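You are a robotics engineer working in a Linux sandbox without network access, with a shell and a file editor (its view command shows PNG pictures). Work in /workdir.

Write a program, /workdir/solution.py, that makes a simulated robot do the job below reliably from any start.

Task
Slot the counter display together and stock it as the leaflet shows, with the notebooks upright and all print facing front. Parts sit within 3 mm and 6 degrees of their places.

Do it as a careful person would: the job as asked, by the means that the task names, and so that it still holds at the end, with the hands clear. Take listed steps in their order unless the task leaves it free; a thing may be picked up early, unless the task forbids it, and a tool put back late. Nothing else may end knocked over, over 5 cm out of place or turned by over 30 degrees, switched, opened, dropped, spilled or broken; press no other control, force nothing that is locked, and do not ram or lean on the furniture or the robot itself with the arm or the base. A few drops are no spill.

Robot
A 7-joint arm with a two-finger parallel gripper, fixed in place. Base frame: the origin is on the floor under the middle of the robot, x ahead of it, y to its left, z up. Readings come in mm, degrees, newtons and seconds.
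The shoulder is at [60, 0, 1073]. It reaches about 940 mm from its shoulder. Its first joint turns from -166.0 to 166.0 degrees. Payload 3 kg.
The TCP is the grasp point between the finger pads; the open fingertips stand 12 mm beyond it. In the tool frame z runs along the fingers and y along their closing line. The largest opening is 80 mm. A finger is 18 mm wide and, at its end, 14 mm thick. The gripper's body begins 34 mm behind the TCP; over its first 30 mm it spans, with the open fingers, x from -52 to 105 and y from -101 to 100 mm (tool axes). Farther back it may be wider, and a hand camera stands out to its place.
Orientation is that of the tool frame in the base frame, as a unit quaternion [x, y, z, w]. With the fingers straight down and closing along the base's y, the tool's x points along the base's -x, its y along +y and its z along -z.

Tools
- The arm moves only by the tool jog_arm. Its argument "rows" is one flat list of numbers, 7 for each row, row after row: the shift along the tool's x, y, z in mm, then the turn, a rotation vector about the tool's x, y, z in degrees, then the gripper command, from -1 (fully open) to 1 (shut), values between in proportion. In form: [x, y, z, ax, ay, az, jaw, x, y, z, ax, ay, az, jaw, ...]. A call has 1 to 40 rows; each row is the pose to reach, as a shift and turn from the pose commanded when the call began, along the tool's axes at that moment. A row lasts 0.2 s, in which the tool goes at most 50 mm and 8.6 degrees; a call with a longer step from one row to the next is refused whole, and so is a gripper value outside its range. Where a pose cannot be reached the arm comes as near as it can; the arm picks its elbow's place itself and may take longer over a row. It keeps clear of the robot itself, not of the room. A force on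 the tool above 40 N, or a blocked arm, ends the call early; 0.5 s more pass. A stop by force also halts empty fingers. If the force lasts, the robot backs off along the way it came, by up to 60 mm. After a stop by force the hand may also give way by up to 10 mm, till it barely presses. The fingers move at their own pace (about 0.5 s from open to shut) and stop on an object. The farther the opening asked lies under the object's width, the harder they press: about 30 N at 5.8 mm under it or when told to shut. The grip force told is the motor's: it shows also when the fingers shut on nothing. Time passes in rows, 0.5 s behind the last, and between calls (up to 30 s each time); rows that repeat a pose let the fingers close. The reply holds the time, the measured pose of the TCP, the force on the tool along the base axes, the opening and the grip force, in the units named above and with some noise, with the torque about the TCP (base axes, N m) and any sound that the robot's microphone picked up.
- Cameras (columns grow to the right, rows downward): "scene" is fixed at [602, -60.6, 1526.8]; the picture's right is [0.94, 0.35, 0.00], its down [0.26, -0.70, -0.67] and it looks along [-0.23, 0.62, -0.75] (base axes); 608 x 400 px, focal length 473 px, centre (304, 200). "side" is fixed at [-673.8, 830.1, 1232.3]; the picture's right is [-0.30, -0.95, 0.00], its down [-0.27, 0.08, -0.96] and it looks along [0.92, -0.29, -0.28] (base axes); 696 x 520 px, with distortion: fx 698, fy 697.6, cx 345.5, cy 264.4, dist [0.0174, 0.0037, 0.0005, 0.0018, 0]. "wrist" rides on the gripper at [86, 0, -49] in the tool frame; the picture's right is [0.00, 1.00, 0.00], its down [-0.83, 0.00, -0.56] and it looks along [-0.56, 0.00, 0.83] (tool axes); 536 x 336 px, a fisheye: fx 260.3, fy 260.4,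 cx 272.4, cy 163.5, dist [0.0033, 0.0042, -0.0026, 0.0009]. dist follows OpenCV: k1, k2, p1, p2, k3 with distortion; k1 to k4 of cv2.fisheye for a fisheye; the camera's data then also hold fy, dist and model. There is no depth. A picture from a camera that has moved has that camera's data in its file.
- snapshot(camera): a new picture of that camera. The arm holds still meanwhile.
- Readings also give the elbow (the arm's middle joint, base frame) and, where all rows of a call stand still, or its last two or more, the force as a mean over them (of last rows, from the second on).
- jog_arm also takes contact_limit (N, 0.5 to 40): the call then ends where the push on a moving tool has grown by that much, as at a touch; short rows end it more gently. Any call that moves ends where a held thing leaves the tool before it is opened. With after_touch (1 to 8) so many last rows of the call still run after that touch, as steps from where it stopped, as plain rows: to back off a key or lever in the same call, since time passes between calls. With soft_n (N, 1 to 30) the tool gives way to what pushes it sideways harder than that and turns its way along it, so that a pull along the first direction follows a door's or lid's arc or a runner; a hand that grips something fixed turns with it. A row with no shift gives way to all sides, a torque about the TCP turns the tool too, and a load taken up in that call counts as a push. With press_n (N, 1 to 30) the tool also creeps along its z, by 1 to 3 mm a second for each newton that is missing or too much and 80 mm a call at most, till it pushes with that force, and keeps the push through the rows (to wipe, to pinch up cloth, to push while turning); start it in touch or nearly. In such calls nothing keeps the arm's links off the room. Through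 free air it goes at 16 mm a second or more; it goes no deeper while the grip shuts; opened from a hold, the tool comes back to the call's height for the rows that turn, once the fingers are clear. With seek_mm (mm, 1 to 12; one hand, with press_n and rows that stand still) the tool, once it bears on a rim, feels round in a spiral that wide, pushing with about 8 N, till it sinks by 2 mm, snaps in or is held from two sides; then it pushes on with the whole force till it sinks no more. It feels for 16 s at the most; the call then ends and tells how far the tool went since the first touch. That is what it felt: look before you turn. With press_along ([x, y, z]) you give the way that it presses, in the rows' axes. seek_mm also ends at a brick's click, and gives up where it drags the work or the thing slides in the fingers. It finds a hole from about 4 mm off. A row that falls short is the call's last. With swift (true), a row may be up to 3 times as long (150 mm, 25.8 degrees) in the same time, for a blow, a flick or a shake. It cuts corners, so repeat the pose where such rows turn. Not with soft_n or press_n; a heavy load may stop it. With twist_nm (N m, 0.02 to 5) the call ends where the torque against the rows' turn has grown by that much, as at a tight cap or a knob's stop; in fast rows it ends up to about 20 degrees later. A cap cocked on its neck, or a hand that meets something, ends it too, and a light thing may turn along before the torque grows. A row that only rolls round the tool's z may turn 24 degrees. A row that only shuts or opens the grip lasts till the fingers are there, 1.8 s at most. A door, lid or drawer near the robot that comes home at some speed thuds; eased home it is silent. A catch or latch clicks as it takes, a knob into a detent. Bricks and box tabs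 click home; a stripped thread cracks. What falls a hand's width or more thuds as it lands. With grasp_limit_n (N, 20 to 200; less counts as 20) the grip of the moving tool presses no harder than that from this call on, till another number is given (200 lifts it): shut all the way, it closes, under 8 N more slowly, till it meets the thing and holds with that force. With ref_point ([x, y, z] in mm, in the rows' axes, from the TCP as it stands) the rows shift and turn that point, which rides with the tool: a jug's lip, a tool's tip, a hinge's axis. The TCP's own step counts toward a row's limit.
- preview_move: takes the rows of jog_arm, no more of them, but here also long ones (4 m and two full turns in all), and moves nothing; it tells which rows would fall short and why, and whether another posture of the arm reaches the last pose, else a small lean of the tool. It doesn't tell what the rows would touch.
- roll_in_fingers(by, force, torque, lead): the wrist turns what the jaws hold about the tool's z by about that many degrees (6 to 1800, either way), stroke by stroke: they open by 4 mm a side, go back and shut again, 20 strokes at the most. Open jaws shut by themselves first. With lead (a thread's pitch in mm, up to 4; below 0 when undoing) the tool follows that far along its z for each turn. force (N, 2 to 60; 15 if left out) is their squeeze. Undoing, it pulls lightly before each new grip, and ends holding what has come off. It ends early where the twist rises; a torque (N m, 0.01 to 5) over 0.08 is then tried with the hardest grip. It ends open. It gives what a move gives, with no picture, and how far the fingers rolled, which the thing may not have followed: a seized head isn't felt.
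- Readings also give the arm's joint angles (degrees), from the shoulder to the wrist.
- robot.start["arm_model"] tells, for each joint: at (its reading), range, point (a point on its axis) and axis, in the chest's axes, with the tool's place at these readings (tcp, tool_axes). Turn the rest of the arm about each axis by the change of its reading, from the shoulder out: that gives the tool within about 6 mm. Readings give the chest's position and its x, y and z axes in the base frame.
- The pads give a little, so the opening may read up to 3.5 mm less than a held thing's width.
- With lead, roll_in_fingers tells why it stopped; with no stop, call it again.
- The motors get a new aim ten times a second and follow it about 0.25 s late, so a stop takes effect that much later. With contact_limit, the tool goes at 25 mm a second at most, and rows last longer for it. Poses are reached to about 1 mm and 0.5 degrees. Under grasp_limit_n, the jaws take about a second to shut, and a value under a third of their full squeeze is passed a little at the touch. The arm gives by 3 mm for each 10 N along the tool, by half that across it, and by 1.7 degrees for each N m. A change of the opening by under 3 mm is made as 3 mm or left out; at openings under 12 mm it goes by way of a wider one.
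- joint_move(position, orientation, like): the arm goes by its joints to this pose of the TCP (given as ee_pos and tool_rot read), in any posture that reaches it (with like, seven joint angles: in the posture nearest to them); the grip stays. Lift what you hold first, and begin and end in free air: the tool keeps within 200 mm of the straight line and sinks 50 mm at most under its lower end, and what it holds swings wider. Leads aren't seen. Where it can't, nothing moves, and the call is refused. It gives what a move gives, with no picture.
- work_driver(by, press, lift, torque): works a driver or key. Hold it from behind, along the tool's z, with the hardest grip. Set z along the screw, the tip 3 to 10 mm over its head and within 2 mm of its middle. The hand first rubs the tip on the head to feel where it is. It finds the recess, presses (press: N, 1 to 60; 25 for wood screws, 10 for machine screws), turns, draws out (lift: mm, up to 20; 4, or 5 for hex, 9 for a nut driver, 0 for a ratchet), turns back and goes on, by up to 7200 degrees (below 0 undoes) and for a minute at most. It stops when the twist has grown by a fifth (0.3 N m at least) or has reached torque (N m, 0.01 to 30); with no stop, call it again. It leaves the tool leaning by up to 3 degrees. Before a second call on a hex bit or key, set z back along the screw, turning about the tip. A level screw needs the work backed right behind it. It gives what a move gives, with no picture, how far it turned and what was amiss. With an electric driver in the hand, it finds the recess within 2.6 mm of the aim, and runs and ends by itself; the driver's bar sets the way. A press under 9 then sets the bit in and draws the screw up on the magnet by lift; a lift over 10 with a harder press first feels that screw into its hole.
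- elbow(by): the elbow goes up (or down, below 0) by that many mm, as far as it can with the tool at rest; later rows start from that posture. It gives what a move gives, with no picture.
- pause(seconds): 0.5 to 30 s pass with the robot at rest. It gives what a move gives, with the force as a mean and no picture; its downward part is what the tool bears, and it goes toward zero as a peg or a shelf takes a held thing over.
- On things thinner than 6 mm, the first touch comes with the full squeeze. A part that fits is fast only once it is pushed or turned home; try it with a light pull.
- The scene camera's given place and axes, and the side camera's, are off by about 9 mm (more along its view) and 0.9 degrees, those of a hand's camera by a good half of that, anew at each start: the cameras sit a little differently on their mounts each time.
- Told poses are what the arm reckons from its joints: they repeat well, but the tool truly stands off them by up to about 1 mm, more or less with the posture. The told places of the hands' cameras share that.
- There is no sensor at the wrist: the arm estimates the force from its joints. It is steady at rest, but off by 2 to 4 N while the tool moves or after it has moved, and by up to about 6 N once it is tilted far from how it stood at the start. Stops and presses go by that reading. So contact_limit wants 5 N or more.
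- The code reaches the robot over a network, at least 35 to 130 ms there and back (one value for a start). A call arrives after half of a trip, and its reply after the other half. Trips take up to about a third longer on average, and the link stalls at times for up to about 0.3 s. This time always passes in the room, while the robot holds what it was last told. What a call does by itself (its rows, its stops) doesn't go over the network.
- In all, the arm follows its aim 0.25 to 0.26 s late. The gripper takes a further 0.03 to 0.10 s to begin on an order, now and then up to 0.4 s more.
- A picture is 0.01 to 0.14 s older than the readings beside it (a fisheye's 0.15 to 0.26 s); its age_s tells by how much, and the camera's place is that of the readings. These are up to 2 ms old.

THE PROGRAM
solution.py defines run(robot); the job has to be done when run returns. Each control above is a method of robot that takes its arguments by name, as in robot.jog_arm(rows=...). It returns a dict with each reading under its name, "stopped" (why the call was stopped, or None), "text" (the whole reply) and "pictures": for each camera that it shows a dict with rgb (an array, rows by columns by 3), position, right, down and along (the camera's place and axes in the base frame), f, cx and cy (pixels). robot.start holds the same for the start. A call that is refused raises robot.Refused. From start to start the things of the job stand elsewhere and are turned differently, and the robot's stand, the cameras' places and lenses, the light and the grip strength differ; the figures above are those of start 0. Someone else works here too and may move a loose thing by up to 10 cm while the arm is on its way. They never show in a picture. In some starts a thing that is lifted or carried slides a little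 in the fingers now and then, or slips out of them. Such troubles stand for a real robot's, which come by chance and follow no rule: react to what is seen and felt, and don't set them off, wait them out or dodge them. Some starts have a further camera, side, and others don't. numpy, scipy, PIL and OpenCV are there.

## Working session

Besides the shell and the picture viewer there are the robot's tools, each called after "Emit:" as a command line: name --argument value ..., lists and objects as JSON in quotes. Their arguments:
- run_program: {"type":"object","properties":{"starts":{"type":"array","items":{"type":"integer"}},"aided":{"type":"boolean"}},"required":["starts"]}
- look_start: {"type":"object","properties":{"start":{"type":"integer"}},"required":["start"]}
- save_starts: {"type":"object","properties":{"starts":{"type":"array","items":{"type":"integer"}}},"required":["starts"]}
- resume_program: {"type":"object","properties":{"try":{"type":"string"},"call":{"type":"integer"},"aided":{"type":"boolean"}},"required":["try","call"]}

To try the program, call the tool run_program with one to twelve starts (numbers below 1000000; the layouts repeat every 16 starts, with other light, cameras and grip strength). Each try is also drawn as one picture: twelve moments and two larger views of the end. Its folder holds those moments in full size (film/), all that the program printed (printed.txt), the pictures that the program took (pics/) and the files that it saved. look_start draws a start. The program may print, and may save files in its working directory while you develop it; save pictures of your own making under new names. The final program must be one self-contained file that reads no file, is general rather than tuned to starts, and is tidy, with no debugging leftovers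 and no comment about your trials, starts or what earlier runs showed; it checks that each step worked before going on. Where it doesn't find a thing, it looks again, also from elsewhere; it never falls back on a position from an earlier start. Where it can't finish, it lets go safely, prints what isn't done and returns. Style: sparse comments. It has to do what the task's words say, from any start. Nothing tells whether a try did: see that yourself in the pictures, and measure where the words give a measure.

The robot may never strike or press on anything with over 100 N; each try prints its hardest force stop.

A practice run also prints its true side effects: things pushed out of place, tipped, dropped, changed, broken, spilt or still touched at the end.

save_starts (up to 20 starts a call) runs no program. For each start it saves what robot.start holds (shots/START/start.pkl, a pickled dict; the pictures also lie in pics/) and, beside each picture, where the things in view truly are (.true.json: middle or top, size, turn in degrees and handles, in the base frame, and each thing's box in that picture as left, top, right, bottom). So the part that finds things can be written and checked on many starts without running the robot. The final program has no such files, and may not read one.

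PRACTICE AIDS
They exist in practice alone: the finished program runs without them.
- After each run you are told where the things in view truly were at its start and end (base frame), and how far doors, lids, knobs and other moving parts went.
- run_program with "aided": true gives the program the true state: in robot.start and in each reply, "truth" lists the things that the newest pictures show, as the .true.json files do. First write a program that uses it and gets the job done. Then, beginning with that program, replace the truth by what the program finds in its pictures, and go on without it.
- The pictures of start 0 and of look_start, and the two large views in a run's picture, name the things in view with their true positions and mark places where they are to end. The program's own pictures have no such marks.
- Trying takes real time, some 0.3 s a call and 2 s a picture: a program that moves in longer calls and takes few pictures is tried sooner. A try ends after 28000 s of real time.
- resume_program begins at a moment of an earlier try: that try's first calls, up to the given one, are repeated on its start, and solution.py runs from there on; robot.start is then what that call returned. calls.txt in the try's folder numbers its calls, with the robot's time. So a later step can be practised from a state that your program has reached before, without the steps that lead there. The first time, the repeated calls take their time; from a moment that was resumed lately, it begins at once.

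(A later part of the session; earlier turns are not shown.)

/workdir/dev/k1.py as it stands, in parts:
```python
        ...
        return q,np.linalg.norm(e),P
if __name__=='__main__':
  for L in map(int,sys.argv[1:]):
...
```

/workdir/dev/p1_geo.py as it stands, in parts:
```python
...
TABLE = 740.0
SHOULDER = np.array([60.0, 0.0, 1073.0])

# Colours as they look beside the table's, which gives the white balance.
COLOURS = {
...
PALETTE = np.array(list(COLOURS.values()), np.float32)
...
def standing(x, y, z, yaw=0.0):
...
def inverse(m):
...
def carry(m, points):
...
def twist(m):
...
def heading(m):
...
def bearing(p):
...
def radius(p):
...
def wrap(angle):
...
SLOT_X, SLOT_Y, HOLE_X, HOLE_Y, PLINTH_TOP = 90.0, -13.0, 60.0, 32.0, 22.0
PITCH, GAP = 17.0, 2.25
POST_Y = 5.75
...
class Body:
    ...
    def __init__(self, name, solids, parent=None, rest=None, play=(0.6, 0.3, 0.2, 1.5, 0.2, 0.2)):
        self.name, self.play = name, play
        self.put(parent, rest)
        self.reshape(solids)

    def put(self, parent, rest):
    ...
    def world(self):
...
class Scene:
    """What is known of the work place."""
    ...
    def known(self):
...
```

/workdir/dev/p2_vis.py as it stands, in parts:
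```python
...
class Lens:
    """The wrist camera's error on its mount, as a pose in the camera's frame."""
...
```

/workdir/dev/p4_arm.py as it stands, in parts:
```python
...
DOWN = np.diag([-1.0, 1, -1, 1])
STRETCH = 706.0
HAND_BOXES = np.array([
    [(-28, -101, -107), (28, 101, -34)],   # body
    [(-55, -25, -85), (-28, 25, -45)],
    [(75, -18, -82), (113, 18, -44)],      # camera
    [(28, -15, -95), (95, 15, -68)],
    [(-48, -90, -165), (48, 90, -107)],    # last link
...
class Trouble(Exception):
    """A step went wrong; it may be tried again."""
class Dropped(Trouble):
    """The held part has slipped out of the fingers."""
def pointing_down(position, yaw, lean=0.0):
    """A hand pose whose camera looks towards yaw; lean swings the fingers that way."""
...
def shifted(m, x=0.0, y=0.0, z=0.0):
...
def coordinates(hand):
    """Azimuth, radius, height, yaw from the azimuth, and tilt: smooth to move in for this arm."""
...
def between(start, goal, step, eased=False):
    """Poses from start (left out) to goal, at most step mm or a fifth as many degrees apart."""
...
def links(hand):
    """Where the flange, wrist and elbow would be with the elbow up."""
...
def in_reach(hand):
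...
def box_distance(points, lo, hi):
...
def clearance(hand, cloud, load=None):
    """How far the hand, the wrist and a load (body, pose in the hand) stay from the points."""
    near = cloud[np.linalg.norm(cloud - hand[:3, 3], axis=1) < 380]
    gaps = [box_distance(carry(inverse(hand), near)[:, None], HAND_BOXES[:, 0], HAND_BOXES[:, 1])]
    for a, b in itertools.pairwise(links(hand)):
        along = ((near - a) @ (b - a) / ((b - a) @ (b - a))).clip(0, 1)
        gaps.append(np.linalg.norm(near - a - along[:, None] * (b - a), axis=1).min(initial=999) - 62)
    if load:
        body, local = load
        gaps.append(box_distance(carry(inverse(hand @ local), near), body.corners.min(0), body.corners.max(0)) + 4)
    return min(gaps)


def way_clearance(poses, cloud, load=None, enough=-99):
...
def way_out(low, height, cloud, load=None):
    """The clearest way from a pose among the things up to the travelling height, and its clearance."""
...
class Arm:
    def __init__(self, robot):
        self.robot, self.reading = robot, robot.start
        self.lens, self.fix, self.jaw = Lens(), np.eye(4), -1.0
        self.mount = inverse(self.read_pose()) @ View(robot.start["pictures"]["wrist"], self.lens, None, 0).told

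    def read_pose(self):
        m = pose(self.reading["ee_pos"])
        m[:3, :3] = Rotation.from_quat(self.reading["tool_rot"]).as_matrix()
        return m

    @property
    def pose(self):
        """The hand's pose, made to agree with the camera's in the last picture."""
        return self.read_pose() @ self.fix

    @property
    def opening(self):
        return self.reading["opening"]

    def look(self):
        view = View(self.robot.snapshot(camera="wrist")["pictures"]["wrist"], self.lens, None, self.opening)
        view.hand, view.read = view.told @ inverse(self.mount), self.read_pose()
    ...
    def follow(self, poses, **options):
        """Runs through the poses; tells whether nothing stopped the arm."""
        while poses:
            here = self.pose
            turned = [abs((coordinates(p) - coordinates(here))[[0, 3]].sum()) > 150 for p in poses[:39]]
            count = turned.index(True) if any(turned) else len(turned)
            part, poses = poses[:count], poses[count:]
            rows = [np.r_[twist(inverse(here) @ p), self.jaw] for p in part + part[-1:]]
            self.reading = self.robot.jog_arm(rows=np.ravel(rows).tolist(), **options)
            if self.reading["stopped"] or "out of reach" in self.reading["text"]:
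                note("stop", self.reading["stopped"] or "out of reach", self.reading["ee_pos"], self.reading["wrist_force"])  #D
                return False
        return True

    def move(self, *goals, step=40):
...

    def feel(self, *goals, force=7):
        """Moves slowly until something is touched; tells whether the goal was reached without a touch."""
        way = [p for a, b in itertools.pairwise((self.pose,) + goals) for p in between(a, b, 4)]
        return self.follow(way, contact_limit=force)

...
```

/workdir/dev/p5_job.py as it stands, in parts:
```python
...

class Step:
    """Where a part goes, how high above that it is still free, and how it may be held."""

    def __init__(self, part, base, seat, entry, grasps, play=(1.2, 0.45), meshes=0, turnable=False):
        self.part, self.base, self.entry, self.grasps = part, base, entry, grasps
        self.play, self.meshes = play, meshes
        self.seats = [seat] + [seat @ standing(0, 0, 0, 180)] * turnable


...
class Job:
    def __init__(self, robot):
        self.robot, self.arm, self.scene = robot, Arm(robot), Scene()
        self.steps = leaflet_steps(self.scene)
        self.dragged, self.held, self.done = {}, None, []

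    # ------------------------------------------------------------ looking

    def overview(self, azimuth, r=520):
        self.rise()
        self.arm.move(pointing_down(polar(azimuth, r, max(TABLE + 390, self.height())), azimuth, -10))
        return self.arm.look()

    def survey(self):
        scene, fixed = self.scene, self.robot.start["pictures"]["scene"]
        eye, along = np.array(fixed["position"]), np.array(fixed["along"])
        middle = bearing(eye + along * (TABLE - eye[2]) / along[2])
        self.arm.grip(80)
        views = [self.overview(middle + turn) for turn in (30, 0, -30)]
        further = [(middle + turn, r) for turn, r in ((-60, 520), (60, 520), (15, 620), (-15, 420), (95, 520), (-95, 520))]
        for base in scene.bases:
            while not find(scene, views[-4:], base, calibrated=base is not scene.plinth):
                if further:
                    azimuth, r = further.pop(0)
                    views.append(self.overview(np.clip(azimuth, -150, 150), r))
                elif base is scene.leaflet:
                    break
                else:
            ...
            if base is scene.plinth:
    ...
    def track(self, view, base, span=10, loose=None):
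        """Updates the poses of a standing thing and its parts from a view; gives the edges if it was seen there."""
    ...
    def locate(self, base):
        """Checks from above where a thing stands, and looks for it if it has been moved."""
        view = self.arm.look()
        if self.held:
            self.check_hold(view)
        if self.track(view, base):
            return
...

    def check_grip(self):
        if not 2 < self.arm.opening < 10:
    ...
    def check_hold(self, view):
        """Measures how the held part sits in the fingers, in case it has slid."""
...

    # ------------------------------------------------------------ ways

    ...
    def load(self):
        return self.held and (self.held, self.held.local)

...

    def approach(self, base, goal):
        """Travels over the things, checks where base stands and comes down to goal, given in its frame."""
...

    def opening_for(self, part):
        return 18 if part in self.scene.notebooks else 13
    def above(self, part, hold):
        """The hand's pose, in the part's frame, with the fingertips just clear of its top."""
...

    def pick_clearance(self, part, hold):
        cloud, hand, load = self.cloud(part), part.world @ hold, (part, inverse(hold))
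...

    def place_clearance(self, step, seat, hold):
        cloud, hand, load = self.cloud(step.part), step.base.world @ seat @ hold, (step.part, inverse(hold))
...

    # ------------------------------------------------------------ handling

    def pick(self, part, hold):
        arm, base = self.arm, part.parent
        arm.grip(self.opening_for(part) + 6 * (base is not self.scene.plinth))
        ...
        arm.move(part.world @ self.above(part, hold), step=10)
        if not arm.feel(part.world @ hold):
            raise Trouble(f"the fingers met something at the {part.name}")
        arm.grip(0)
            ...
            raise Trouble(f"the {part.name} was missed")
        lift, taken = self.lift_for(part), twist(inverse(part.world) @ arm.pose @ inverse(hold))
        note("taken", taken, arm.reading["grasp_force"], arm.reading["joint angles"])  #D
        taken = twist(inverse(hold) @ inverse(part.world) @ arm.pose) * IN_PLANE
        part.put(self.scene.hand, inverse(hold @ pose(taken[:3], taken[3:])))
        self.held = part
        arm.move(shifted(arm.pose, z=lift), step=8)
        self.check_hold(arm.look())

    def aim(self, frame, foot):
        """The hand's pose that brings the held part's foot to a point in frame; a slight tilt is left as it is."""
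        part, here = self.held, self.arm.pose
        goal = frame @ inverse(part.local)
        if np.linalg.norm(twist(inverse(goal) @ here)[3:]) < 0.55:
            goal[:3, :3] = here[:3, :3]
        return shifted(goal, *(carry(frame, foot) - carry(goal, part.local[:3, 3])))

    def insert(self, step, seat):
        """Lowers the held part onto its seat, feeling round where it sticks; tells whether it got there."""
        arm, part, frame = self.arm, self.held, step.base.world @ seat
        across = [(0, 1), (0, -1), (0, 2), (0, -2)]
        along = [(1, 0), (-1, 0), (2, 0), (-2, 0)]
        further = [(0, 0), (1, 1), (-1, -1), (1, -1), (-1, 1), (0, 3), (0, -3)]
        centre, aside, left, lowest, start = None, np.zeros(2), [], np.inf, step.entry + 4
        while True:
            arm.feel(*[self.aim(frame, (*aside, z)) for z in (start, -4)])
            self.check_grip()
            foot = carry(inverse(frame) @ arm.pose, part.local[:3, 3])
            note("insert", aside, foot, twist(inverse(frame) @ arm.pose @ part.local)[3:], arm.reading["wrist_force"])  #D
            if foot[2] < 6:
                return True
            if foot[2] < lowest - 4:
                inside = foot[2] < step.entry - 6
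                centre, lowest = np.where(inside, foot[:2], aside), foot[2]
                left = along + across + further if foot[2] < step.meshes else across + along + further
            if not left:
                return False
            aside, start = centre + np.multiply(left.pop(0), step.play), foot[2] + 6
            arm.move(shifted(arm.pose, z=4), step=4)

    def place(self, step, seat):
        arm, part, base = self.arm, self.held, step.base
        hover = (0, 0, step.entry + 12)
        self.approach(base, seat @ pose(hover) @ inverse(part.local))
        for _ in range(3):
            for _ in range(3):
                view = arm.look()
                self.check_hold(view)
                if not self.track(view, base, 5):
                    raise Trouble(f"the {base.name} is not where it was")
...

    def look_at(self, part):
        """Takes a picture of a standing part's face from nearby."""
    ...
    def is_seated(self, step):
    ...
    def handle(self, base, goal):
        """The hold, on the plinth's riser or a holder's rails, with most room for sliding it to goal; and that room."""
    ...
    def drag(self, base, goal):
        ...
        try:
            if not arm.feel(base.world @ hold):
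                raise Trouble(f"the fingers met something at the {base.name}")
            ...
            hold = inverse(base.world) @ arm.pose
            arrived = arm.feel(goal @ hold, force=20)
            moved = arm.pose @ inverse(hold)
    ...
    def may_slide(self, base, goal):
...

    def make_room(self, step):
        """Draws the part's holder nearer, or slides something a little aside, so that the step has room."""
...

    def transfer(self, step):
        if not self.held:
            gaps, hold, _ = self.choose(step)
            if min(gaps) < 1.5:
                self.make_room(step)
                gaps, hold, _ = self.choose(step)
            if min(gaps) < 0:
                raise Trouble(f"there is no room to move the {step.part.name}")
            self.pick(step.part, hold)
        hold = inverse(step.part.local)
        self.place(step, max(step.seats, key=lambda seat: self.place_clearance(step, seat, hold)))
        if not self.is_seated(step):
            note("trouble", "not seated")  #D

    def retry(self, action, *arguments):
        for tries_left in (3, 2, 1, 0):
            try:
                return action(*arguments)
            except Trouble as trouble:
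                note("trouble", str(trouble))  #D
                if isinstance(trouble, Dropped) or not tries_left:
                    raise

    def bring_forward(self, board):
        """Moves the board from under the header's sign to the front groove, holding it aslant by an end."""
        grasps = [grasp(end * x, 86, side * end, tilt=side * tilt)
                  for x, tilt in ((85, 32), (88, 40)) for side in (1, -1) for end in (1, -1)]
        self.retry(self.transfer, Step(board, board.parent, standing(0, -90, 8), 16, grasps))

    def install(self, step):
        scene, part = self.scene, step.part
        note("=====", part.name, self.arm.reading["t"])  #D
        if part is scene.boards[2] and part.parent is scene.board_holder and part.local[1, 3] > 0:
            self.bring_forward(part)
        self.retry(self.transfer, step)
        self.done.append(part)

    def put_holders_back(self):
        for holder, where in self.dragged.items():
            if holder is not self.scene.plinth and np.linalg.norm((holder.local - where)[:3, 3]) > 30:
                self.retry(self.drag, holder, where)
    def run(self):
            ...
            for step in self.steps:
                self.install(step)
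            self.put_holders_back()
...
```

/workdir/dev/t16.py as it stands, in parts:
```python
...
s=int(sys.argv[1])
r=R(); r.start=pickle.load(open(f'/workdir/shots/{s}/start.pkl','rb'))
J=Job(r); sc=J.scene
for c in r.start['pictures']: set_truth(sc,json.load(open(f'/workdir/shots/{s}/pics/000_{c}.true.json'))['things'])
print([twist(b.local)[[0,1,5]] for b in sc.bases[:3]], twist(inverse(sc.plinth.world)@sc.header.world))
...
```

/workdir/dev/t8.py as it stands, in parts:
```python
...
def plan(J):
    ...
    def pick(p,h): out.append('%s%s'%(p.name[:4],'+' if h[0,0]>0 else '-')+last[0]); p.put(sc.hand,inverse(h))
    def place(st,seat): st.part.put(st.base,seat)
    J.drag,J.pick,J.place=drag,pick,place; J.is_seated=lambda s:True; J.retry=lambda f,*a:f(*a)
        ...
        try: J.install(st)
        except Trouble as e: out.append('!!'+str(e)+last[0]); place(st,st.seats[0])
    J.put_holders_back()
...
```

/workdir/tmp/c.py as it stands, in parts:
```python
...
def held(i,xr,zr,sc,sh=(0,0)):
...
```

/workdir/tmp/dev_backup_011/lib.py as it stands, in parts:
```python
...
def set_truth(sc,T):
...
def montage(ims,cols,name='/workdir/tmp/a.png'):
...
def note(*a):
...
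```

```bash
cd /workdir/dev; python3 - <<'E'
import re
p=open('p4_arm.py').read()
p=p.replace('''STRETCH = 706.0
''','''STRETCH = 706.0
SLACK = 30.0  # how far a held part may have slid down unseen
''')
p=p.replace('''body.corners.min(0), body.corners.max(0)) + 4)''','''body.corners.min(0) - (0, 0, SLACK), body.corners.max(0)) + 4)''')
p=p.replace('''        self.lens, self.fix, self.jaw = Lens(), np.eye(4), -1.0
''','''        self.lens, self.fix, self.jaw, self.held = Lens(), np.eye(4), -1.0, None
''')
p=p.replace('''            if self.reading["stopped"] or "out of reach" in self.reading["text"]:
''','''            if self.held and (self.opening < 1.5 or "left the tool" in (self.reading["stopped"] or "")):
                raise Dropped(f"the {self.held.name} has slipped out of the fingers")
            if self.reading["stopped"] or "out of reach" in self.reading["text"]:
''')
p=p[:p.index('    def feel(')]+'''    def feel(self, *goals, force=6, step=1.5):
        """Moves slowly until something is touched; tells whether the goal was reached without a touch."""
        way = [p for a, b in itertools.pairwise((self.pose,) + goals) for p in between(a, b, step)]
        return self.follow(way, contact_limit=force)

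    def sound(self, goal):
        """Like feel, but a touch counts only if it is felt twice in the same place."""
        last = self.pose + np.inf
        while not self.feel(goal):
            if np.linalg.norm((self.pose - last)[:3, 3]) < 1.5:
                return False
            last = self.pose
        return True

    def grip(self, opening):
        self.jaw = 1 - opening / 40
        self.reading = self.robot.jog_arm(rows=[0, 0, 0, 0, 0, 0, self.jaw] * 3)
'''
open('p4_arm.py','w').write(p)

p=open('p5_job.py').read()
a=p.index('class Step:'); b=p.index('    # ------------------------------------------------------------ looking')
p=p[:a]+'''HALF_TURN = standing(0, 0, 0, 180)
HOVER = SLACK + 12
LEAN = 12.0


class Step:
    """Where a part goes and how it may be held.

    Shifted by beside, its foot would land on something entry mm above the seat. mouth tells how it gets
    in: "slot" is a plain one, "stepped" has one wall higher than the other, others are chamfered.
    """

    def __init__(self, part, base, seat, entry, beside, grasps, mouth=None, turnable=False):
        self.part, self.base, self.seat, self.entry, self.beside = part, base, seat, entry, beside
        self.grasps, self.mouth = grasps, mouth
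        self.turns = [np.eye(4)] + [HALF_TURN] * turnable

    def hover(self, hold):
        return self.seat @ pose((*self.beside, self.entry + HOVER)) @ hold

    def leaning(self, side, shift, share=1.0):
        """The part's pose in the base when it leans, with the foot's lower edge shifted from the mouth."""
        toe = np.array([0, side * self.part.corners[:, 1].max(), 0])
        return self.seat @ pose(toe + shift + (0, 0, self.entry), (-side * share * LEAN, 0, 0)) @ pose(-toe)


def grasp(x, z, side, y=0.0, tilt=0.0):
    """The hand's pose in a part's frame, with the camera towards side * x."""
    return pointing_down((x, y, z), 90 + 90 * side, tilt)


def grasps_at(*places):
    return [grasp(x, z, side) for x, z in places for side in (1, -1)]


def leaflet_steps(scene):
    plinth, steps = scene.plinth, []
    for side, s in zip(scene.sides, (-1, 1)):
        steps.append(Step(side, plinth, standing(s * SLOT_X, SLOT_Y, 8, 90), 14, (0, -5.5 * s), grasps_at((8, 88), (14, 100)), "slot"))
    for board, y, entry, beside, z in zip(scene.boards, (-PITCH, 0, PITCH), (58.6, 84, 104), (-3, -3, 6), (42.5, 68.5, 88)):
        steps.append(Step(board, plinth, standing(0, SLOT_Y + y, PLINTH_TOP), entry, (6, beside),
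                          [grasp(30 * s, z, s) for s in (1, -1)], "stepped" if beside < 0 else None, turnable=True))
    steps.append(Step(scene.divider, plinth, standing(0, SLOT_Y, 42, 90), 80, (7, 7), grasps_at((12, 94))))
    books = {book.name.split()[0]: book for book in scene.notebooks}
    for colour, x, row in (("green", 45, 0), ("red", -45, 0), ("blue", -45, 1), ("black", 45, 1)):
        seat = standing(x, SLOT_Y + PITCH * (row - 0.5), (PLINTH_TOP, 52)[row])
        steps.append(Step(books[colour], plinth, seat, (100, 70)[row], (0, (10, 3)[row]), grasps_at((2, (107, 111)[row]))))
    steps.append(Step(scene.header, plinth, standing(0, HOLE_Y, 8), 14, (0, 10),
                      [grasp(40 * s, z, s, -POST_Y) for z in (216, 226) for s in (1, -1)]))
    return steps


class Job:
    def __init__(self, robot):
        self.robot, self.arm, self.scene = robot, Arm(robot), Scene()
        self.steps = leaflet_steps(self.scene)
        self.homes = {part: (part.parent, part.rest) for part in self.scene.parts}
        self.homes[self.scene.boards[2]] = self.homes[self.scene.boards[0]]
        self.dragged, self.done = {}, []

'''+p[b:]
p=p.replace('''        view = self.arm.look()
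        if self.held:
            self.check_hold(view)
''','''        view = self.arm.look()
''')
a=p.index('    def check_grip('); b=p.index('    # ------------------------------------------------------------ ways')
p=p[:a]+p[b:]
p=p.replace('''        return self.held and (self.held, self.held.local)''','''        held = self.arm.held
        return held and (held, held.local)''')
a=p.index('    def approach('); b=p.index('    def opening_for(')
p=p[:a]+'''    def travel(self, goal):
        """Goes to where the hand can come down to goal from. A part is carried no higher than it must be."""
        here, cloud, load, top = self.arm.pose, self.cloud(), self.load(), self.height()
        lowest = max(here[2, 3], goal[2, 3]) if load and self.scene.leaflet.local is not None else top
        for height in [*np.arange(lowest, top, 30), top]:
            up, down = (way_out(end, height, cloud, load)[0] for end in (here, goal))
            if way_clearance([up[-1], down[-1]], cloud, load, 7) > 7:
                break
        note("travel", height - TABLE, len(up), len(down))  #D
        self.arm.move(*up[1:], step=30)
        self.arm.move(down[-1])

    def approach(self, base, goal):
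        """Travels to base, checks where it stands and comes down to goal, given in its frame."""
        for _ in range(3):
            planned = base.world @ goal
            self.travel(planned)
            self.locate(base)
            if np.linalg.norm((base.world @ goal - planned)[:3, 3]) < 12 and np.linalg.norm((self.arm.pose - planned)[:2, 3]) < 200:
                break
        way, gap = way_out(base.world @ goal, self.arm.pose[2, 3], self.cloud(), self.load())
        note("way", len(way), gap)  #D
        if gap < -1:
            raise Trouble(f"no clear way to the {base.name}")
        self.arm.move(*way[::-1], step=25)

    def lift_for(self, part):
        """How far a part must be raised to be free of its holder."""
        return SLACK + (42 if part is self.scene.header else 25)

'''+p[b:]
a=p.index('    def place_clearance('); b=p.index('    # ------------------------------------------------------------ handling')
p=p[:a]+'''    def lean_side(self, step, hold):
        """The side that a part can best lean to as it enters its slot, and the room there."""
        cloud = self.cloud(step.part)
        return max((way_clearance([step.base.world @ step.leaning(side, (0, 0, -2)) @ hold], cloud), side) for side in (1, -1))[::-1]

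    def place_clearance(self, step, hold):
        cloud, load = self.cloud(step.part), (step.part, inverse(hold))
        hand, hover = step.base.world @ step.seat @ hold, step.base.world @ step.hover(hold)
        gap = way_clearance([hand, shifted(hand, z=step.entry), hover], cloud)
        if step.mouth == "slot":
            gap = min(gap, self.lean_side(step, hold)[1])
        return min(gap, way_out(hover, self.height(load), cloud, load)[1]) if gap > -20 else gap

    def choose(self, step):
        """The first grasp with room enough at both ends, or else the roomiest; and that room."""
        options = []
        for rank, hold in enumerate(step.grasps):
            gaps = self.pick_clearance(step.part, hold), max(self.place_clearance(step, turn @ hold) for turn in step.turns)
            options.append((min(*gaps, 7) - 0.5 * rank, gaps, hold))
            if max(o[0] for o in options) > 7 - 0.5 * (rank + 1):
                break
        note("choose", step.part.name, [o[1] for o in options])  #D
        return max(options, key=lambda o: o[0])[1:]

'''+p[b:]
p=p.replace('''        if not arm.feel(part.world @ hold):
            raise Trouble(f"the fingers met''','''        if not arm.feel(part.world @ hold, force=7, step=3):
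            raise Trouble(f"the fingers met''')
p=p.replace('''        lift, taken = self.lift_for(part), twist(inverse(part.world) @ arm.pose @ inverse(hold))
        note("taken", taken, arm.reading["grasp_force"], arm.reading["joint angles"])  #D
''','''        note("taken", twist(inverse(part.world) @ arm.pose @ inverse(hold)), arm.reading["grasp_force"], arm.reading["joint angles"])  #D
''')
p=p.replace('''        self.held = part
        arm.move(shifted(arm.pose, z=lift), step=8)
        self.check_hold(arm.look())
''','''        arm.held = part
        arm.move(shifted(arm.pose, z=self.lift_for(part)), step=8)
''')
a=p.index('    def aim('); b=p.index('    def look_at(')
p=p[:a]+'''    def aim(self, frame, foot):
        """The hand's pose that brings the held part's foot to a point in frame; a slight tilt is left as it is."""
        part, here = self.arm.held, self.arm.pose
        goal = frame @ inverse(part.local)
        if np.linalg.norm(twist(inverse(goal) @ here)[3:]) < 0.55:
            goal[:3, :3] = here[:3, :3]
        return shifted(goal, *(carry(frame, foot) - carry(goal, part.local[:3, 3])))

    def foot(self, frame):
        return carry(inverse(frame) @ self.arm.pose, self.arm.held.local[:3, 3])

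    def has_slid(self, step, frame):
        """Lowers the part beside the mouth: if it touches early, it hangs lower in the fingers than it did."""
        part = self.arm.held
        if self.arm.sound(self.aim(frame, (*step.beside, step.entry + 4))):
            return False
        slide = self.foot(frame)[2] - step.entry - 0.5
        note("slide", slide, self.arm.opening)  #D
        part.put(part.parent, part.local @ pose((0, 0, -slide)))
        self.arm.move(shifted(self.arm.pose, z=4), step=4)
        return True

    def toe_in(self, step, frame):
        """Sets the foot's edge into a plain slot with the part leaning, slides it to the wall and rights it."""
        arm, hold, half = self.arm, inverse(self.arm.held.local), step.part.corners[:, 1].max()
        side = self.lean_side(step, hold)[0]
        for x, y in ((0, 0), (1.2, 0), (-1.2, 0), (0, 1), (0, -1), (2.4, 0.5), (-2.4, -0.5)):
            first, *rest = (step.base.world @ step.leaning(side, (x, y + side * across, z), share) @ hold for across, z, share in (
                (-half, 4, 1), (-half, -2, 1), (2, -3, 1), (2, -5, 0), (0, -7, 0)))
            arm.move(first, step=8)
            arm.feel(*rest[:2], force=10, step=1)
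            arm.feel(*rest[2:], force=8, step=2.5)
            note("toe", (x, y), self.foot(frame), arm.reading["wrist_force"])  #D
            if self.foot(frame)[2] < step.entry - 4.5:
                return True
            arm.move(shifted(arm.pose, z=7), step=4)
        return False

    def enter(self, step, frame):
        """Brings the part from beside the mouth into it; tells whether that worked."""
        if step.mouth == "slot":
            return self.toe_in(step, frame)
        if step.mouth == "stepped":
            x, z = step.beside[0], step.entry
            self.arm.feel(*[self.aim(frame, foot) for foot in ((x, 1.3, z + 4), (x, 1.3, z - 3), (x, 0.3, z - 8), (x, 0.3, z - 24))], force=9)
            note("stepped", self.foot(frame), self.arm.reading["wrist_force"])  #D
            self.arm.feel(self.aim(frame, (0, 0, self.foot(frame)[2])))
        else:
            self.arm.move(self.aim(frame, (0, 0, step.entry + 4)), step=4)
        return True

    def push_home(self, step, frame):
        """Lowers the held part onto its seat, feeling round where it sticks; tells whether it got there."""
        arm, far = self.arm, 9 if step.part is self.scene.header else 3
        along = [(s * k, 0) for k in range(1, far + 1) for s in (1, -1)]
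        across = [(0, 1), (0, -1), (1, 1), (-1, -1), (1, -1), (-1, 1), (0, 2), (0, -2)]
        stride = (2.5, 1.8) if step.part is self.scene.header else (1.3, 0.9)
        centre = aside = self.foot(frame)[:2] * (step.mouth == "slot")
        left, lowest = [], np.inf
        while True:
            arm.feel(*[self.aim(frame, (*aside, z)) for z in (self.foot(frame)[2], -4)])
            foot = self.foot(frame)
            note("insert", aside, foot, twist(inverse(frame) @ arm.pose @ step.part.local)[3:], arm.reading["wrist_force"])  #D
            if foot[2] < 4:
                return True
            if foot[2] < lowest - 4:
                centre, lowest = foot[:2] if foot[2] < step.entry - 6 else aside, foot[2]
                left = along[:4] + across + along[4:] if foot[2] < 26 else across[:2] + along[:2] + across[2:] + along[2:]
            if not left:
                return False
            aside = centre + np.multiply(left.pop(0), stride)
            arm.move(shifted(arm.pose, z=5), step=4)

    def place(self, step):
        arm, part, base = self.arm, step.part, step.base
        turn = max(step.turns, key=lambda turn: self.place_clearance(step, turn @ inverse(part.local)))
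        part.put(part.parent, part.local @ turn)
        self.approach(base, step.hover(inverse(part.local)))
        if not self.track(arm.look(), base, 5):
            raise Trouble(f"the {base.name} is not where it was")
        frame = base.world @ step.seat
        note("hover", twist(inverse(frame) @ part.world))  #D
        arm.move(self.aim(frame, (*step.beside, step.entry + HOVER)), step=6)
        if self.has_slid(step, frame) and base is self.scene.plinth and part is not self.scene.header:
            trouble = f"the {part.name} has slid in the fingers"
        elif self.enter(step, frame) and self.push_home(step, frame):
            return self.release(base, step.seat)
        else:
            trouble = f"the {part.name} does not go in"
        arm.move(shifted(arm.pose, z=step.entry + HOVER - self.foot(frame)[2]), step=5)
        raise Trouble(trouble)

    def release(self, base, seat):
        arm, part = self.arm, self.arm.held
        hold, arm.held = inverse(part.local), None
        arm.grip(self.opening_for(part))
        part.put(base, seat)
        arm.move(shifted(arm.pose, z=max(self.above(part, hold)[2, 3] - hold[2, 3], 15) + 6), step=8)

'''+p[b:]
p=p.replace('if not arm.feel(base.world @ hold):','if not arm.feel(base.world @ hold, force=7, step=3):').replace('arm.feel(goal @ hold, force=20)','arm.feel(goal @ hold, force=20, step=4)')
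a=p.index('    def transfer('); b=p.index('    def put_holders_back(')
p=p[:a]+'''    def transfer(self, step):
        gaps, hold = self.choose(step)
        if min(gaps) < 1.5:
            self.make_room(step)
            gaps, hold = self.choose(step)
        if min(gaps) < 0:
            raise Trouble(f"there is no room to move the {step.part.name}")
        self.pick(step.part, hold)
        self.place(step)

    def retry(self, action, *arguments):
        for tries_left in range(5, -1, -1):
            try:
                return action(*arguments)
            except Trouble as trouble:
                note("trouble", str(trouble))  #D
                if isinstance(trouble, Dropped) or not tries_left:
                    raise

    def homeward(self, part, grasps=()):
        holder, rest = self.homes[part]
        if part is self.scene.header:
            return Step(part, holder, rest, 32, (0, 10), grasps)
        return Step(part, holder, rest, 16, (0, -4.4 - part.corners[:, 1].max()), grasps, "slot")

    def install(self, step):
        scene, part = self.scene, step.part
        note("=====", part.name, self.arm.reading["t"])  #D
        if self.arm.held:
            self.place(self.homeward(part))
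        if part is scene.boards[2] and part.local[1, 3] > 0:  # under the header's sign it can only be held aslant
            grasps = [grasp(end * x, 86, side * end, tilt=side * tilt)
                      for x, tilt in ((85, 32), (88, 40)) for side in (1, -1) for end in (1, -1)]
            self.transfer(self.homeward(part, grasps))
        self.transfer(step)
        if not self.is_seated(step):
            note("trouble", "not seated")  #D
        self.done.append(part)

'''+p[b:]
p=p.replace("self.install(step)","self.retry(self.install, step)")
open('p5_job.py','w').write(p)

t=open('t8.py').read()
t=t.replace("def place(st,seat): st.part.put(st.base,seat)","def place(st): st.part.put(st.base,st.seat)").replace("place(st,st.seats[0])","place(st)")
open('t8.py','w').write(t)
E
grep -n "self.held" p*.py; (python t8.py 0 1 2 3 4 5 6 7 > /tmp/a.txt &  python t8.py 8 9 10 11 12 13 14 15 > /tmp/b.txt; wait); cat /tmp/a.txt /tmp/b.txt
```

```text
p4_arm.py:134:        self.lens, self.fix, self.jaw, self.held = Lens(), np.eye(4), -1.0, None
p4_arm.py:166:            if self.held and (self.opening < 1.5 or "left the tool" in (self.reading["stopped"] or "")):
p4_arm.py:167:                raise Dropped(f"the {self.held.name} has slipped out of the fingers")
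Still running in the background as job /tmp/bash_jobs.1000/6dab48c58da1 (pid 4452).
```

```bash
cat /tmp/a.txt /tmp/b.txt; uptime
```

```text
0 side+(9,13) side+(9,12) low -(3,8) medi+(2,8) !!there is no room to move the tall cross board(-11,16) divi+(1,16) gree+(13,10) red +(13,6) blue+(13,6) blac+(13,10) DRAG:boar65(10) head+(13,16) DRAG:boar65(10) 118s
1 side+(9,13) side+(9,13) low +(2,8) medi+(2,8) !!there is no room to move the tall cross board(-4,16) divi+(1,16) gree+(13,11) red +(13,6) blue+(13,6) blac+(13,11) head+(13,16) 118s
2 side+(9,13) side+(9,13) low +(2,8) medi+(2,8) !!there is no room to move the tall cross board(-4,-5) divi+(1,16) gree+(13,10) red +(13,6) blue+(13,6) blac+(13,10) DRAG:boar44(10) head+(13,16) DRAG:boar44(10) 78s
3 side+(12,7) side+(9,12) low -(3,8) medi+(2,8) !!there is no room to move the tall cross board(-99,-4) divi+(1,16) gree-(13,10) DRAG:book45(10) red +(13,6) blue+(13,6) blac-(9,11) DRAG:boar85(10) head-(13,16) DRAG:book45(10) DRAG:boar85(10) 110s
4 side+(9,13) side+(9,13) low +(2,8) medi+(2,8) !!there is no room to move the tall cross board(-4,16) divi+(1,16) gree+(13,11) red +(13,6) blue+(13,6) blac+(13,11) head+(13,16) 96s
8 side+(9,13) side+(9,13) low +(2,2) medi+(2,8) !!there is no room to move the tall cross board(-4,16) divi+(1,16) gree+(13,10) red +(13,6) blue+(13,6) blac+(13,11) head+(13,16) 113s
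9 side+(9,13) side+(9,13) low +(2,8) medi+(2,8) !!there is no room to move the tall cross board(-4,16) divi+(1,16) gree+(13,11) red +(13,6) blue+(13,6) blac+(13,11) head+(13,16) 115s
10 side+(9,13) side+(9,13) low +(2,8) medi+(2,8) !!there is no room to move the tall cross board(-4,7) divi+(1,16) gree+(13,10) red +(13,6) blue+(13,6) blac+(13,10) head+(13,16) 103s
11 side+(9,13) side+(9,13) low +(2,8) medi+(2,8) !!there is no room to move the tall cross board(-4,16) divi+(1,16) gree+(13,11) DRAG:book45(10) red +(13,6) blue+(13,6) blac+(13,11) DRAG:boar24(10) head+(13,16) DRAG:book45(10) 162s
 04:04:57 up  3:28,  0 users,  load average: 2.00, 1.75, 1.00
```

```bash
cd /workdir/dev; kill -- -$(cat /tmp/bash_jobs.1000/6dab48c58da1/pid); python3 - <<'E'
p=open('p4_arm.py').read()
p=p.replace('''SLACK = 30.0  # how far a held part may have slid down unseen
''','').replace("(0, 0, SLACK)","(0, 0, body.slack)")
open('p4_arm.py','w').write(p)
p=open('p1_geo.py').read()
p=p.replace('''        self.name, self.play = name, play
''','''        self.name, self.play = name, play
        self.slack = SLACK
''').replace('''SHOULDER = np.array([60.0, 0.0, 1073.0])
''','''SHOULDER = np.array([60.0, 0.0, 1073.0])
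SLACK = 30.0  # room kept under a carried part, in case it slides down in the fingers
''')
open('p1_geo.py','w').write(p)
p=open('p5_job.py').read()
p=p.replace("HOVER = SLACK + 12\n","")
p=p.replace('''    def hover(self, hold):
        return self.seat @ pose((*self.beside, self.entry + HOVER)) @ hold
''','''    @property
    def hover(self):
        return np.array([*self.beside, self.entry + self.part.slack + 12])
''')
p=p.replace("step.base.world @ step.hover(hold)","step.base.world @ step.seat @ pose(step.hover) @ hold")
p=p.replace("step.hover(inverse(part.local))","step.seat @ pose(step.hover) @ inverse(part.local)")
p=p.replace("(*step.beside, step.entry + HOVER)","step.hover").replace("step.entry + HOVER","step.hover[2]")
p=p.replace("return SLACK + (42","return part.slack + (42").replace("(12, 94)","(12, 96)")
p=p.replace('''            self.transfer(self.homeward(part, grasps))
''','''            part.slack = 13
            self.transfer(self.homeward(part, grasps))
        part.slack = SLACK
''')
open('p5_job.py','w').write(p)
E
(timeout 550 python t8.py 0 1 2 3 4 5 6 7 > /tmp/a.txt &  timeout 550 python t8.py 8 9 10 11 12 13 14 15 > /tmp/b.txt; wait); cat /tmp/a.txt /tmp/b.txt | sed 's/gree.(1[0-9],1[0-9])//; s/red .(1[0-9],6)//; s/blue.(1[0-9],6)//; s/blac.(1[0-9],1[0-9])//'
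```

```text
0 side+(9,13) side+(9,12) low -(3,8) medi+(2,8) DRAG:boar25(10) tall+(3,16) tall+(13,16) divi+(3,16)     DRAG:boar44(10) head+(13,16) DRAG:boar68(10) 23s
1 side+(9,13) side+(9,13) low +(2,8) medi+(2,8) DRAG:boar85(10) tall+(3,16) tall+(13,16) divi+(3,16)     head+(13,16) DRAG:boar85(10) 21s
2 side+(9,13) side+(9,13) low +(2,8) medi+(2,8) !!there is no room to move the tall cross board(1,-5) divi+(3,16)     DRAG:boar44(10) head+(13,16) DRAG:boar44(10) 54s
3 side+(12,7) side+(9,12) low -(3,8) medi+(2,8) DRAG:boar44(10) tall+(3,16) tall+(13,16) divi+(3,16)  DRAG:book45(10)   blac-(9,11) DRAG:boar44(10) head-(13,16) DRAG:boar89(10) DRAG:book45(10) 24s
4 side+(9,13) side+(9,13) low +(2,8) medi+(2,8) DRAG:boar145(10) tall+(2,16) tall+(13,16) divi+(3,16) DRAG:boar44(10)     head+(13,16) DRAG:boar108(10) 43s
5 side+(9,13) side+(9,13) low -(3,8) medi+(2,8) tall+(3,16) tall+(13,16) divi+(3,16)     DRAG:boar24(10) head+(13,16) 9s
6 side+(9,12) side+(9,13) low +(2,8) medi+(2,8) DRAG:boar125(10) tall+(3,16) tall+(13,16) divi+(3,16)     head+(13,16) DRAG:boar125(10) 38s
7 side+(9,13) side+(9,13) low +(2,8) medi+(2,8) tall+(1,16) tall+(13,16) divi+(3,16)     head+(13,16) 56s
8 side+(9,13) side+(9,13) low +(2,2) medi+(2,8) DRAG:boar104(10) tall+(3,16) tall+(13,16) divi+(3,3)     head+(13,16) DRAG:boar104(10) 31s
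9 side+(9,13) side+(9,13) low +(2,8) medi+(2,8) DRAG:boar65(10) tall+(3,16) tall+(13,16) divi+(3,16)     head+(13,16) DRAG:boar65(10) 18s
10 side+(9,13) side+(9,13) low +(2,8) medi+(2,8) DRAG:boar85(10) tall+(3,16) tall+(13,16) divi+(3,16)     head+(13,16) DRAG:boar85(10) 23s
11 side+(9,13) side+(9,13) low +(2,8) medi+(2,8) DRAG:boar84(10) tall+(3,16) tall+(13,16) divi+(3,16)  DRAG:book45(10)    head+(13,16) DRAG:boar84(10) DRAG:book45(10) 34s
12 side+(9,13) DRAG:plin24(10) side+(9,5) !!there is no room to move the low cross board(2,-99) medi+(2,8) DRAG:boar125(10) tall+(1,16) tall+(13,16) divi+(3,16) !!there is no room to move the green notebook(13,-99) !!there is no room to move the red notebook(13,-99)   head+(13,16) DRAG:boar125(10) 57s
13 side+(9,13) side+(9,13) low +(2,8) medi+(2,8) tall+(1,16) tall+(13,16) divi+(3,16)     !!there is no room to move the header(-99,-99) 79s
14 side+(9,13) side+(9,13) low +(2,8) medi+(2,8) DRAG:boar125(10) tall+(3,16) tall+(13,16) divi+(3,16)  DRAG:boar44(10)    head+(13,16) DRAG:boar80(10) 41s
15 side+(9,13) side+(9,13) low +(2,8) medi+(2,8) tall+(1,16) tall+(13,16) divi+(3,16)     DRAG:boar84(10) head+(13,16) DRAG:boar84(10) 69s
```

```bash
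cd /workdir/dev; python3 - <<'E'
p=open('p4_arm.py').read()
p=p.replace("(0, 0, body.slack)","(0, 0, SLACK)").replace('''STRETCH = 706.0
''','''STRETCH = 706.0
SLACK = 30.0  # room kept under a carried part, in case it slides down in the fingers
''')
open('p4_arm.py','w').write(p)
p=open('p1_geo.py').read()
p=p.replace('''        self.slack = SLACK
''','').replace('''SLACK = 30.0  # room kept under a carried part, in case it slides down in the fingers
''','')
open('p1_geo.py','w').write(p)
p=open('p5_job.py').read()
p=p.replace('''    @property
    def hover(self):
        return np.array([*self.beside, self.entry + self.part.slack + 12])

''','').replace('''        self.grasps, self.mouth = grasps, mouth
''','''        self.grasps, self.mouth, self.hover = grasps, mouth, (*beside, entry + SLACK + 12)
''').replace("return part.slack + (42","return SLACK + (42")
p=p.replace('''    steps.append(Step(scene.divider''','''    steps[-1].grasps = [grasp(end * x, 87, side * end, tilt=side * tilt)
                        for x, tilt in ((30, 0), (40, 16), (30, 24), (62, 0)) for side in (1, -1) for end in (1, -1)]
    steps.append(Step(scene.divider''')
a=p.index('    def pick_clearance('); b=p.index('    def lean_side(')
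p=p[:a]+'''    def reach_clearance(self, part, hold):
        cloud, clear = self.cloud(part), part.world @ self.above(part, hold)
        gap = way_clearance([part.world @ hold, clear], cloud)
        return min(gap, way_out(clear, self.height(), cloud)[1]) if gap > 0 else gap

    def pick_clearance(self, part, hold):
        cloud, hand, load = self.cloud(part), part.world @ hold, (part, inverse(hold))
        lifted = shifted(hand, z=self.lift_for(part))
        gap = min(way_clearance([hand, lifted], cloud), self.reach_clearance(part, hold))
        return min(gap, way_out(lifted, self.height(load), cloud, load)[1]) if gap > 0 else gap

'''+p[b:]
p=p.replace("load)[1]) if gap > -20 else gap","load)[1]) if gap > 0 else gap")
a=p.index('    def choose('); b=p.index('    # ------------------------------------------------------------ handling')
p=p[:a]+'''    def choose(self, step):
        """The room at both ends with the first grasp that has enough, or else with the roomiest; and that grasp."""
        best = (-99, -99, None)
        for rank, hold in enumerate(step.grasps):
            gap = self.pick_clearance(step.part, hold)
            if min(gap, 7) - 0.4 * rank > best[0] and gap > 0:
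                gap = min(gap, max(self.place_clearance(step, turn @ hold) for turn in step.turns))
                best = max(best, (min(gap, 7) - 0.4 * rank, gap, hold), key=lambda option: option[0])
            if best[0] > 7 - 0.4 * (rank + 1):
                break
        note("choose", step.part.name, best[1], rank)  #D
        return best[1:]

    def choose_pull(self, step):
        """The room for drawing a board along its groove from under the header's sign, the grasp and the new pose."""
        board, best = step.part, (-99, None, None)
        start = board.local
        for end in (1, -1):
            goal = pose((end * 85 - start[0, 3], 0, 0)) @ start
            for (x, tilt), side in itertools.product(((85, 32), (88, 40)), (1, -1)):
                hold = grasp(end * x, 86, side * end, tilt=side * tilt)
                gap = self.reach_clearance(board, hold)
                board.local = goal
                if gap > max(best[0], 0):
                    beyond = carry(inverse(board.world), self.cloud(board))
                    gap = min(gap, self.reach_clearance(board, hold), box_distance(beyond, (-104, -2, 0), (104, 2, 100)) + 99 * 0 if False else 99)
                if gap > max(best[0], 0):
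                    best = max(best, (min(gap, self.choose(step)[0]), hold, goal), key=lambda option: option[0])
                board.local = start
                if best[0] > 3:
                    return best
        return best

'''+p[b:]
p=p.replace('''                    beyond = carry(inverse(board.world), self.cloud(board))
                    gap = min(gap, self.reach_clearance(board, hold), box_distance(beyond, (-104, -2, 0), (104, 2, 100)) + 99 * 0 if False else 99)
''','''                    ahead = carry(inverse(board.world), self.cloud(board)) * (end, 1, 1)
                    gap = min(gap, self.reach_clearance(board, hold), box_distance(ahead, (40, -2, 0), (104, 2, 100)) - 4)
''')
p=p.replace('''    def pick(self, part, hold):
''','''    def take(self, part, hold):
''').replace('''        arm.move(shifted(arm.pose, z=self.lift_for(part)), step=8)
''','')
a=p.index('    def make_room('); b=p.index('    def retry(')
p=p[:a]+'''    def make_room(self, plan, step):
        """Gives what plan finds for the step, first drawing the part's holder nearer or something aside if need be."""
        found = plan(step)
        moves = list(itertools.product([step.part.parent], range(25, 146, 20), (0, 25, -25, 50, -50)))
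        nudges = list(itertools.product(self.scene.bases[:3], (25, 45), range(0, 360, 30)))
        for base, distance, turn in sorted(moves + nudges, key=lambda move: move[1]) if found[0] < 1.5 else ():
            start, a = base.local, np.radians(bearing(base.local[:3, 3]) + turn)
            way = -np.array([np.cos(a), np.sin(a)])
            goal = shifted(start, *distance * way)
            if not self.may_slide(base, goal):
                continue
            base.local = shifted(goal, *-4 * way)
            free = plan(step)[0] > 1.5 and (base is not self.scene.plinth or self.leaves_room())
            base.local = start
            if free and self.handle(base, goal)[1] > 2:
                self.drag(base, goal)
                found = plan(step)
                break
        if found[0] < 0:
            raise Trouble(f"there is no room to move the {step.part.name}")
        return found[1:]

    def leaves_room(self):
        """Whether the arm reaches all places in the display."""
        return all(any(in_reach(step.base.world @ step.seat @ pose((0, 0, z)) @ turn @ hold) for hold in step.grasps for turn in step.turns)
                   for step in self.steps if step.part not in self.done for z in (0, step.hover[2]))

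    def transfer(self, step):
        self.take(step.part, *self.make_room(self.choose, step))
        self.arm.move(shifted(self.arm.pose, z=self.lift_for(step.part)), step=8)
        self.place(step)

    def draw_out(self, step):
        """Pulls the board under the header's sign along its groove, holding it aslant by an end."""
        board, holder = step.part, step.part.parent
        hold, goal = self.make_room(self.choose_pull, step)
        start = board.local
        self.take(board, hold)
        self.arm.feel(pose(holder.world[:3, :3] @ (goal - start)[:3, 3]) @ self.arm.pose, force=12, step=4)
        self.release(holder, standing(self.foot(holder.world)[0], start[1, 3], 8))

'''+p[b:]
a=p.index("        if part is scene.boards[2] and"); b=p.index("        self.transfer(step)\n        if not self.is_seated")
p=p[:a]+'''        if part is scene.boards[2] and part.local[1, 3] > 0 and abs(part.local[0, 3]) < 70:
            self.draw_out(step)
'''+p[b:]
p=p.replace('''    def homeward(self, part, grasps=()):''','''    def homeward(self, part):''').replace("(0, 10), grasps)","(0, 10), [])").replace('''.max()), grasps, "slot")''','''.max()), [], "slot")''')
open('p5_job.py','w').write(p)
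E
cat > t8.py <<'E'
# offline feasibility of the plan on the sixteen layouts (no leaflet)
from lib import *
import json,lib
class R: pass
def plan(J):
    sc=J.scene; out=[]; mr=J.make_room
    def drag(h,g): out.append('DRAG:%s%d'%(h.name[:4],np.linalg.norm((g-h.local)[:3,3]))); J.dragged.setdefault(h,h.local); h.local=g
    def transfer(st):
        h,=mr(J.choose,st); k=[i for i,g in enumerate(st.grasps) if g is h][0]; gap=J.choose(st)[0]
        if k or gap<2 : out.append('%s#%d(%d)'%(st.part.name[:4],k,gap))
        st.part.put(st.base,st.seat)
    def draw_out(st):
        h,g=mr(J.choose_pull,st); out.append('pull%d'%g[0,3]); st.part.put(st.part.parent,g)
    J.drag,J.transfer,J.draw_out=drag,transfer,draw_out; J.is_seated=lambda s:True; J.retry=lambda f,*a:f(*a)
    for st in J.steps:
        try: J.install(st)
        except Trouble as e: out.append('!!'+str(e)); st.part.put(st.base,st.seat); J.done.append(st.part)
    J.put_holders_back()
    return ' '.join(out)
def job(s):
    r=R(); r.start=pickle.load(open(f'/workdir/shots/{s}/start.pkl','rb'))
    J=Job(r); sc=J.scene
    for c in r.start['pictures']: set_truth(sc,json.load(open(f'/workdir/shots/{s}/pics/000_{c}.true.json'))['things'])
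    sc.header.local=sc.header.local@pose(turn=(1,0,0))
    return J
lib.DEBUG=False
if __name__=='__main__':
  for s in map(int,sys.argv[1:]):
    t=time.time(); print(s,plan(job(s)),'%.0fs'%(time.time()-t),flush=True)
E
cat > all8.sh <<'E'
export OMP_NUM_THREADS=1 OPENBLAS_NUM_THREADS=1
(timeout 560 python t8.py 0 1 2 3 4 5 6 7 > /tmp/a.txt 2>&1 &  timeout 560 python t8.py 8 9 10 11 12 13 14 15 > /tmp/b.txt 2>&1; wait); cat /tmp/a.txt /tmp/b.txt
E
sh all8.sh
```

```text
0 low #1(3) DRAG:boar45 pull-85 tall#5(11) DRAG:boar25 DRAG:boar64 14s
1 pull85 tall#4(12) 6s
2 pull85 tall#8(5) DRAG:boar44 DRAG:boar44 8s
3 side#2(7) low #1(3) DRAG:boar64 pull-85 tall#5(12) gree#1(10) DRAG:book45 blac#1(9) DRAG:boar25 head#1(13) DRAG:boar89 DRAG:book45 16s
4 DRAG:boar24 pull85 tall#4(11) 6s
5 low #1(3) pull85 tall#4(11) DRAG:boar24 9s
6 DRAG:boar25 pull85 tall#4(13) DRAG:boar104 DRAG:boar94 20s
7 DRAG:boar25 pull85 tall#4(12) 14s
8 DRAG:boar45 pull85 tall#4(12) DRAG:boar24 DRAG:boar37 20s
9 DRAG:boar45 pull85 tall#4(12) DRAG:boar45 22s
10 DRAG:boar45 !!there is no room to move the tall cross board DRAG:boar45 13s
11 pull85 tall#4(12) DRAG:book45 DRAG:boar24 DRAG:book45 8s
12 DRAG:plin44 DRAG:boar24 pull85 tall#4(12) 25s
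13 DRAG:boar45 pull85 tall#4(12) !!there is no room to move the header DRAG:boar45 18s
14 DRAG:boar45 pull85 tall#4(11) DRAG:boar45 14s
15 pull85 tall#4(12) DRAG:boar84 DRAG:boar84 7s
```

```bash
cd /workdir/dev; cat > t20.py <<'E'
from t8 import *
J=job(13); sc=J.scene
for st in J.steps[:-1]: st.part.put(st.base,st.seat)
st=J.steps[-1]
print('r',radius(sc.header.world[:3,3]),radius((sc.plinth.world@st.seat)[:3,3]), wrap(heading(sc.plinth.world)-bearing(sc.plinth.world[:3,3])), wrap(heading(sc.board_holder.world)-bearing(sc.board_holder.world[:3,3])))
for h in st.grasps:
    hand=sc.plinth.world@st.seat@h
    print(J.pick_clearance(st.part,h),J.reach_clearance(st.part,h),J.place_clearance(st,h),coordinates(hand)[:4],np.linalg.norm(links(hand)[1]-SHOULDER),np.linalg.norm(links(sc.plinth.world@st.seat@pose(st.hover)@h)[1]-SHOULDER))
J=job(10); sc=J.scene
for st in J.steps[:4]: st.part.put(st.base,st.seat)
st=J.steps[4]; b=st.part
for d in (0,45,85):
  H=sc.board_holder; s0=H.local; a=np.radians(bearing(s0[:3,3])); H.local=shifted(s0,-d*np.cos(a),-d*np.sin(a))
  for end in (1,-1):
    start=b.local
    o=[]
    for (x,tilt),side in itertools.product(((85,32),(88,40)),(1,-1)):
        h=grasp(end*x,86,side*end,tilt=side*tilt); g=J.reach_clearance(b,h); b.local=pose((end*85,0,0))@start; o.append((round(g),round(J.reach_clearance(b,h)))); b.local=start
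    b.local=pose((end*85,0,0))@start; print(d,end,o,J.choose(st)[0]); b.local=start
  H.local=s0
E
python t20.py
```

```text
r 816.6825991521223 533.4436589807201 75.80268807777162 -135.91436858723512
-99 -99 -99 [  60.91  550.63  964.   -108.91] 472.89631713087863 478.63123516737704
-99 -99 16.000000000000114 [ 52.7  530.14 964.    79.3 ] 452.8678359226219 458.9245017109781
-99 -99 -99 [  60.91  550.63  974.   -108.91] 475.0693915165922 481.94175921769494
-99 -99 16.000000000000114 [ 52.7  530.14 974.    79.3 ] 455.13654743739846 462.3761437084176
0 1 [(-5, -15), (-99, -99), (4, -16), (-99, -99)] 12.462447884921533
0 -1 [(-99, -99), (-99, -99), (-99, -99), (-99, -99)] 1.9580245180298448
45 1 [(-5, 7), (-99, -99), (4, 0), (-99, -99)] 10.197901092979023
45 -1 [(-99, -99), (-2, -99), (-99, -99), (-99, -99)] 13.004527939599038
85 1 [(-7, -9), (-99, -99), (-12, -17), (-99, -99)] 8.954684176873087
85 -1 [(-99, -99), (-2, -99), (-99, -99), (7, -99)] 12.461044412863831
```

```bash
cd /workdir/dev; cat > t20.py <<'E'
from t8 import *
import matplotlib
E
cat > top.py <<'E'
from lib import *
def topview(sc,extra=(),size=560,centre=None,scale=0.6,label=''):
    im=np.full((size,size,3),235,np.uint8); c=sc.plinth.world[:2,3] if centre is None else centre
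    px=lambda p:np.c_[size/2+(np.atleast_2d(p)[:,0]-c[0])*scale,size/2-(np.atleast_2d(p)[:,1]-c[1])*scale].astype(np.int32)
    for r in (400,600,790): cv2.circle(im,tuple(px(SHOULDER)[0].tolist()),int(r*scale),(200,200,200),1)
    for b in sc.known():
        if b is sc.hand: continue
        for s in b.solids:
            col=PALETTE[s.material.max()][::-1].tolist()
            h=cv2.convexHull(px(carry(b.world,s.corners))); cv2.fillConvexPoly(im,h,col); cv2.polylines(im,[h],True,(0,0,0),1)
    for hand in extra:
        for lo,hi in HAND_BOXES[:3]:
            cv2.polylines(im,[cv2.convexHull(px(carry(hand,list(itertools.product(*zip(lo,hi))))))],True,(0,0,255),1)
    cv2.putText(im,label,(5,20),0,.7,(0,0,0),2)
    return im
E
cat > t20.py <<'E'
from t8 import *
from top import topview
ims=[topview(job(s).scene,label=str(s),size=380,scale=0.4) for s in range(16)]
montage(ims,4)
E
python t20.py
```

```text
(no output)
```

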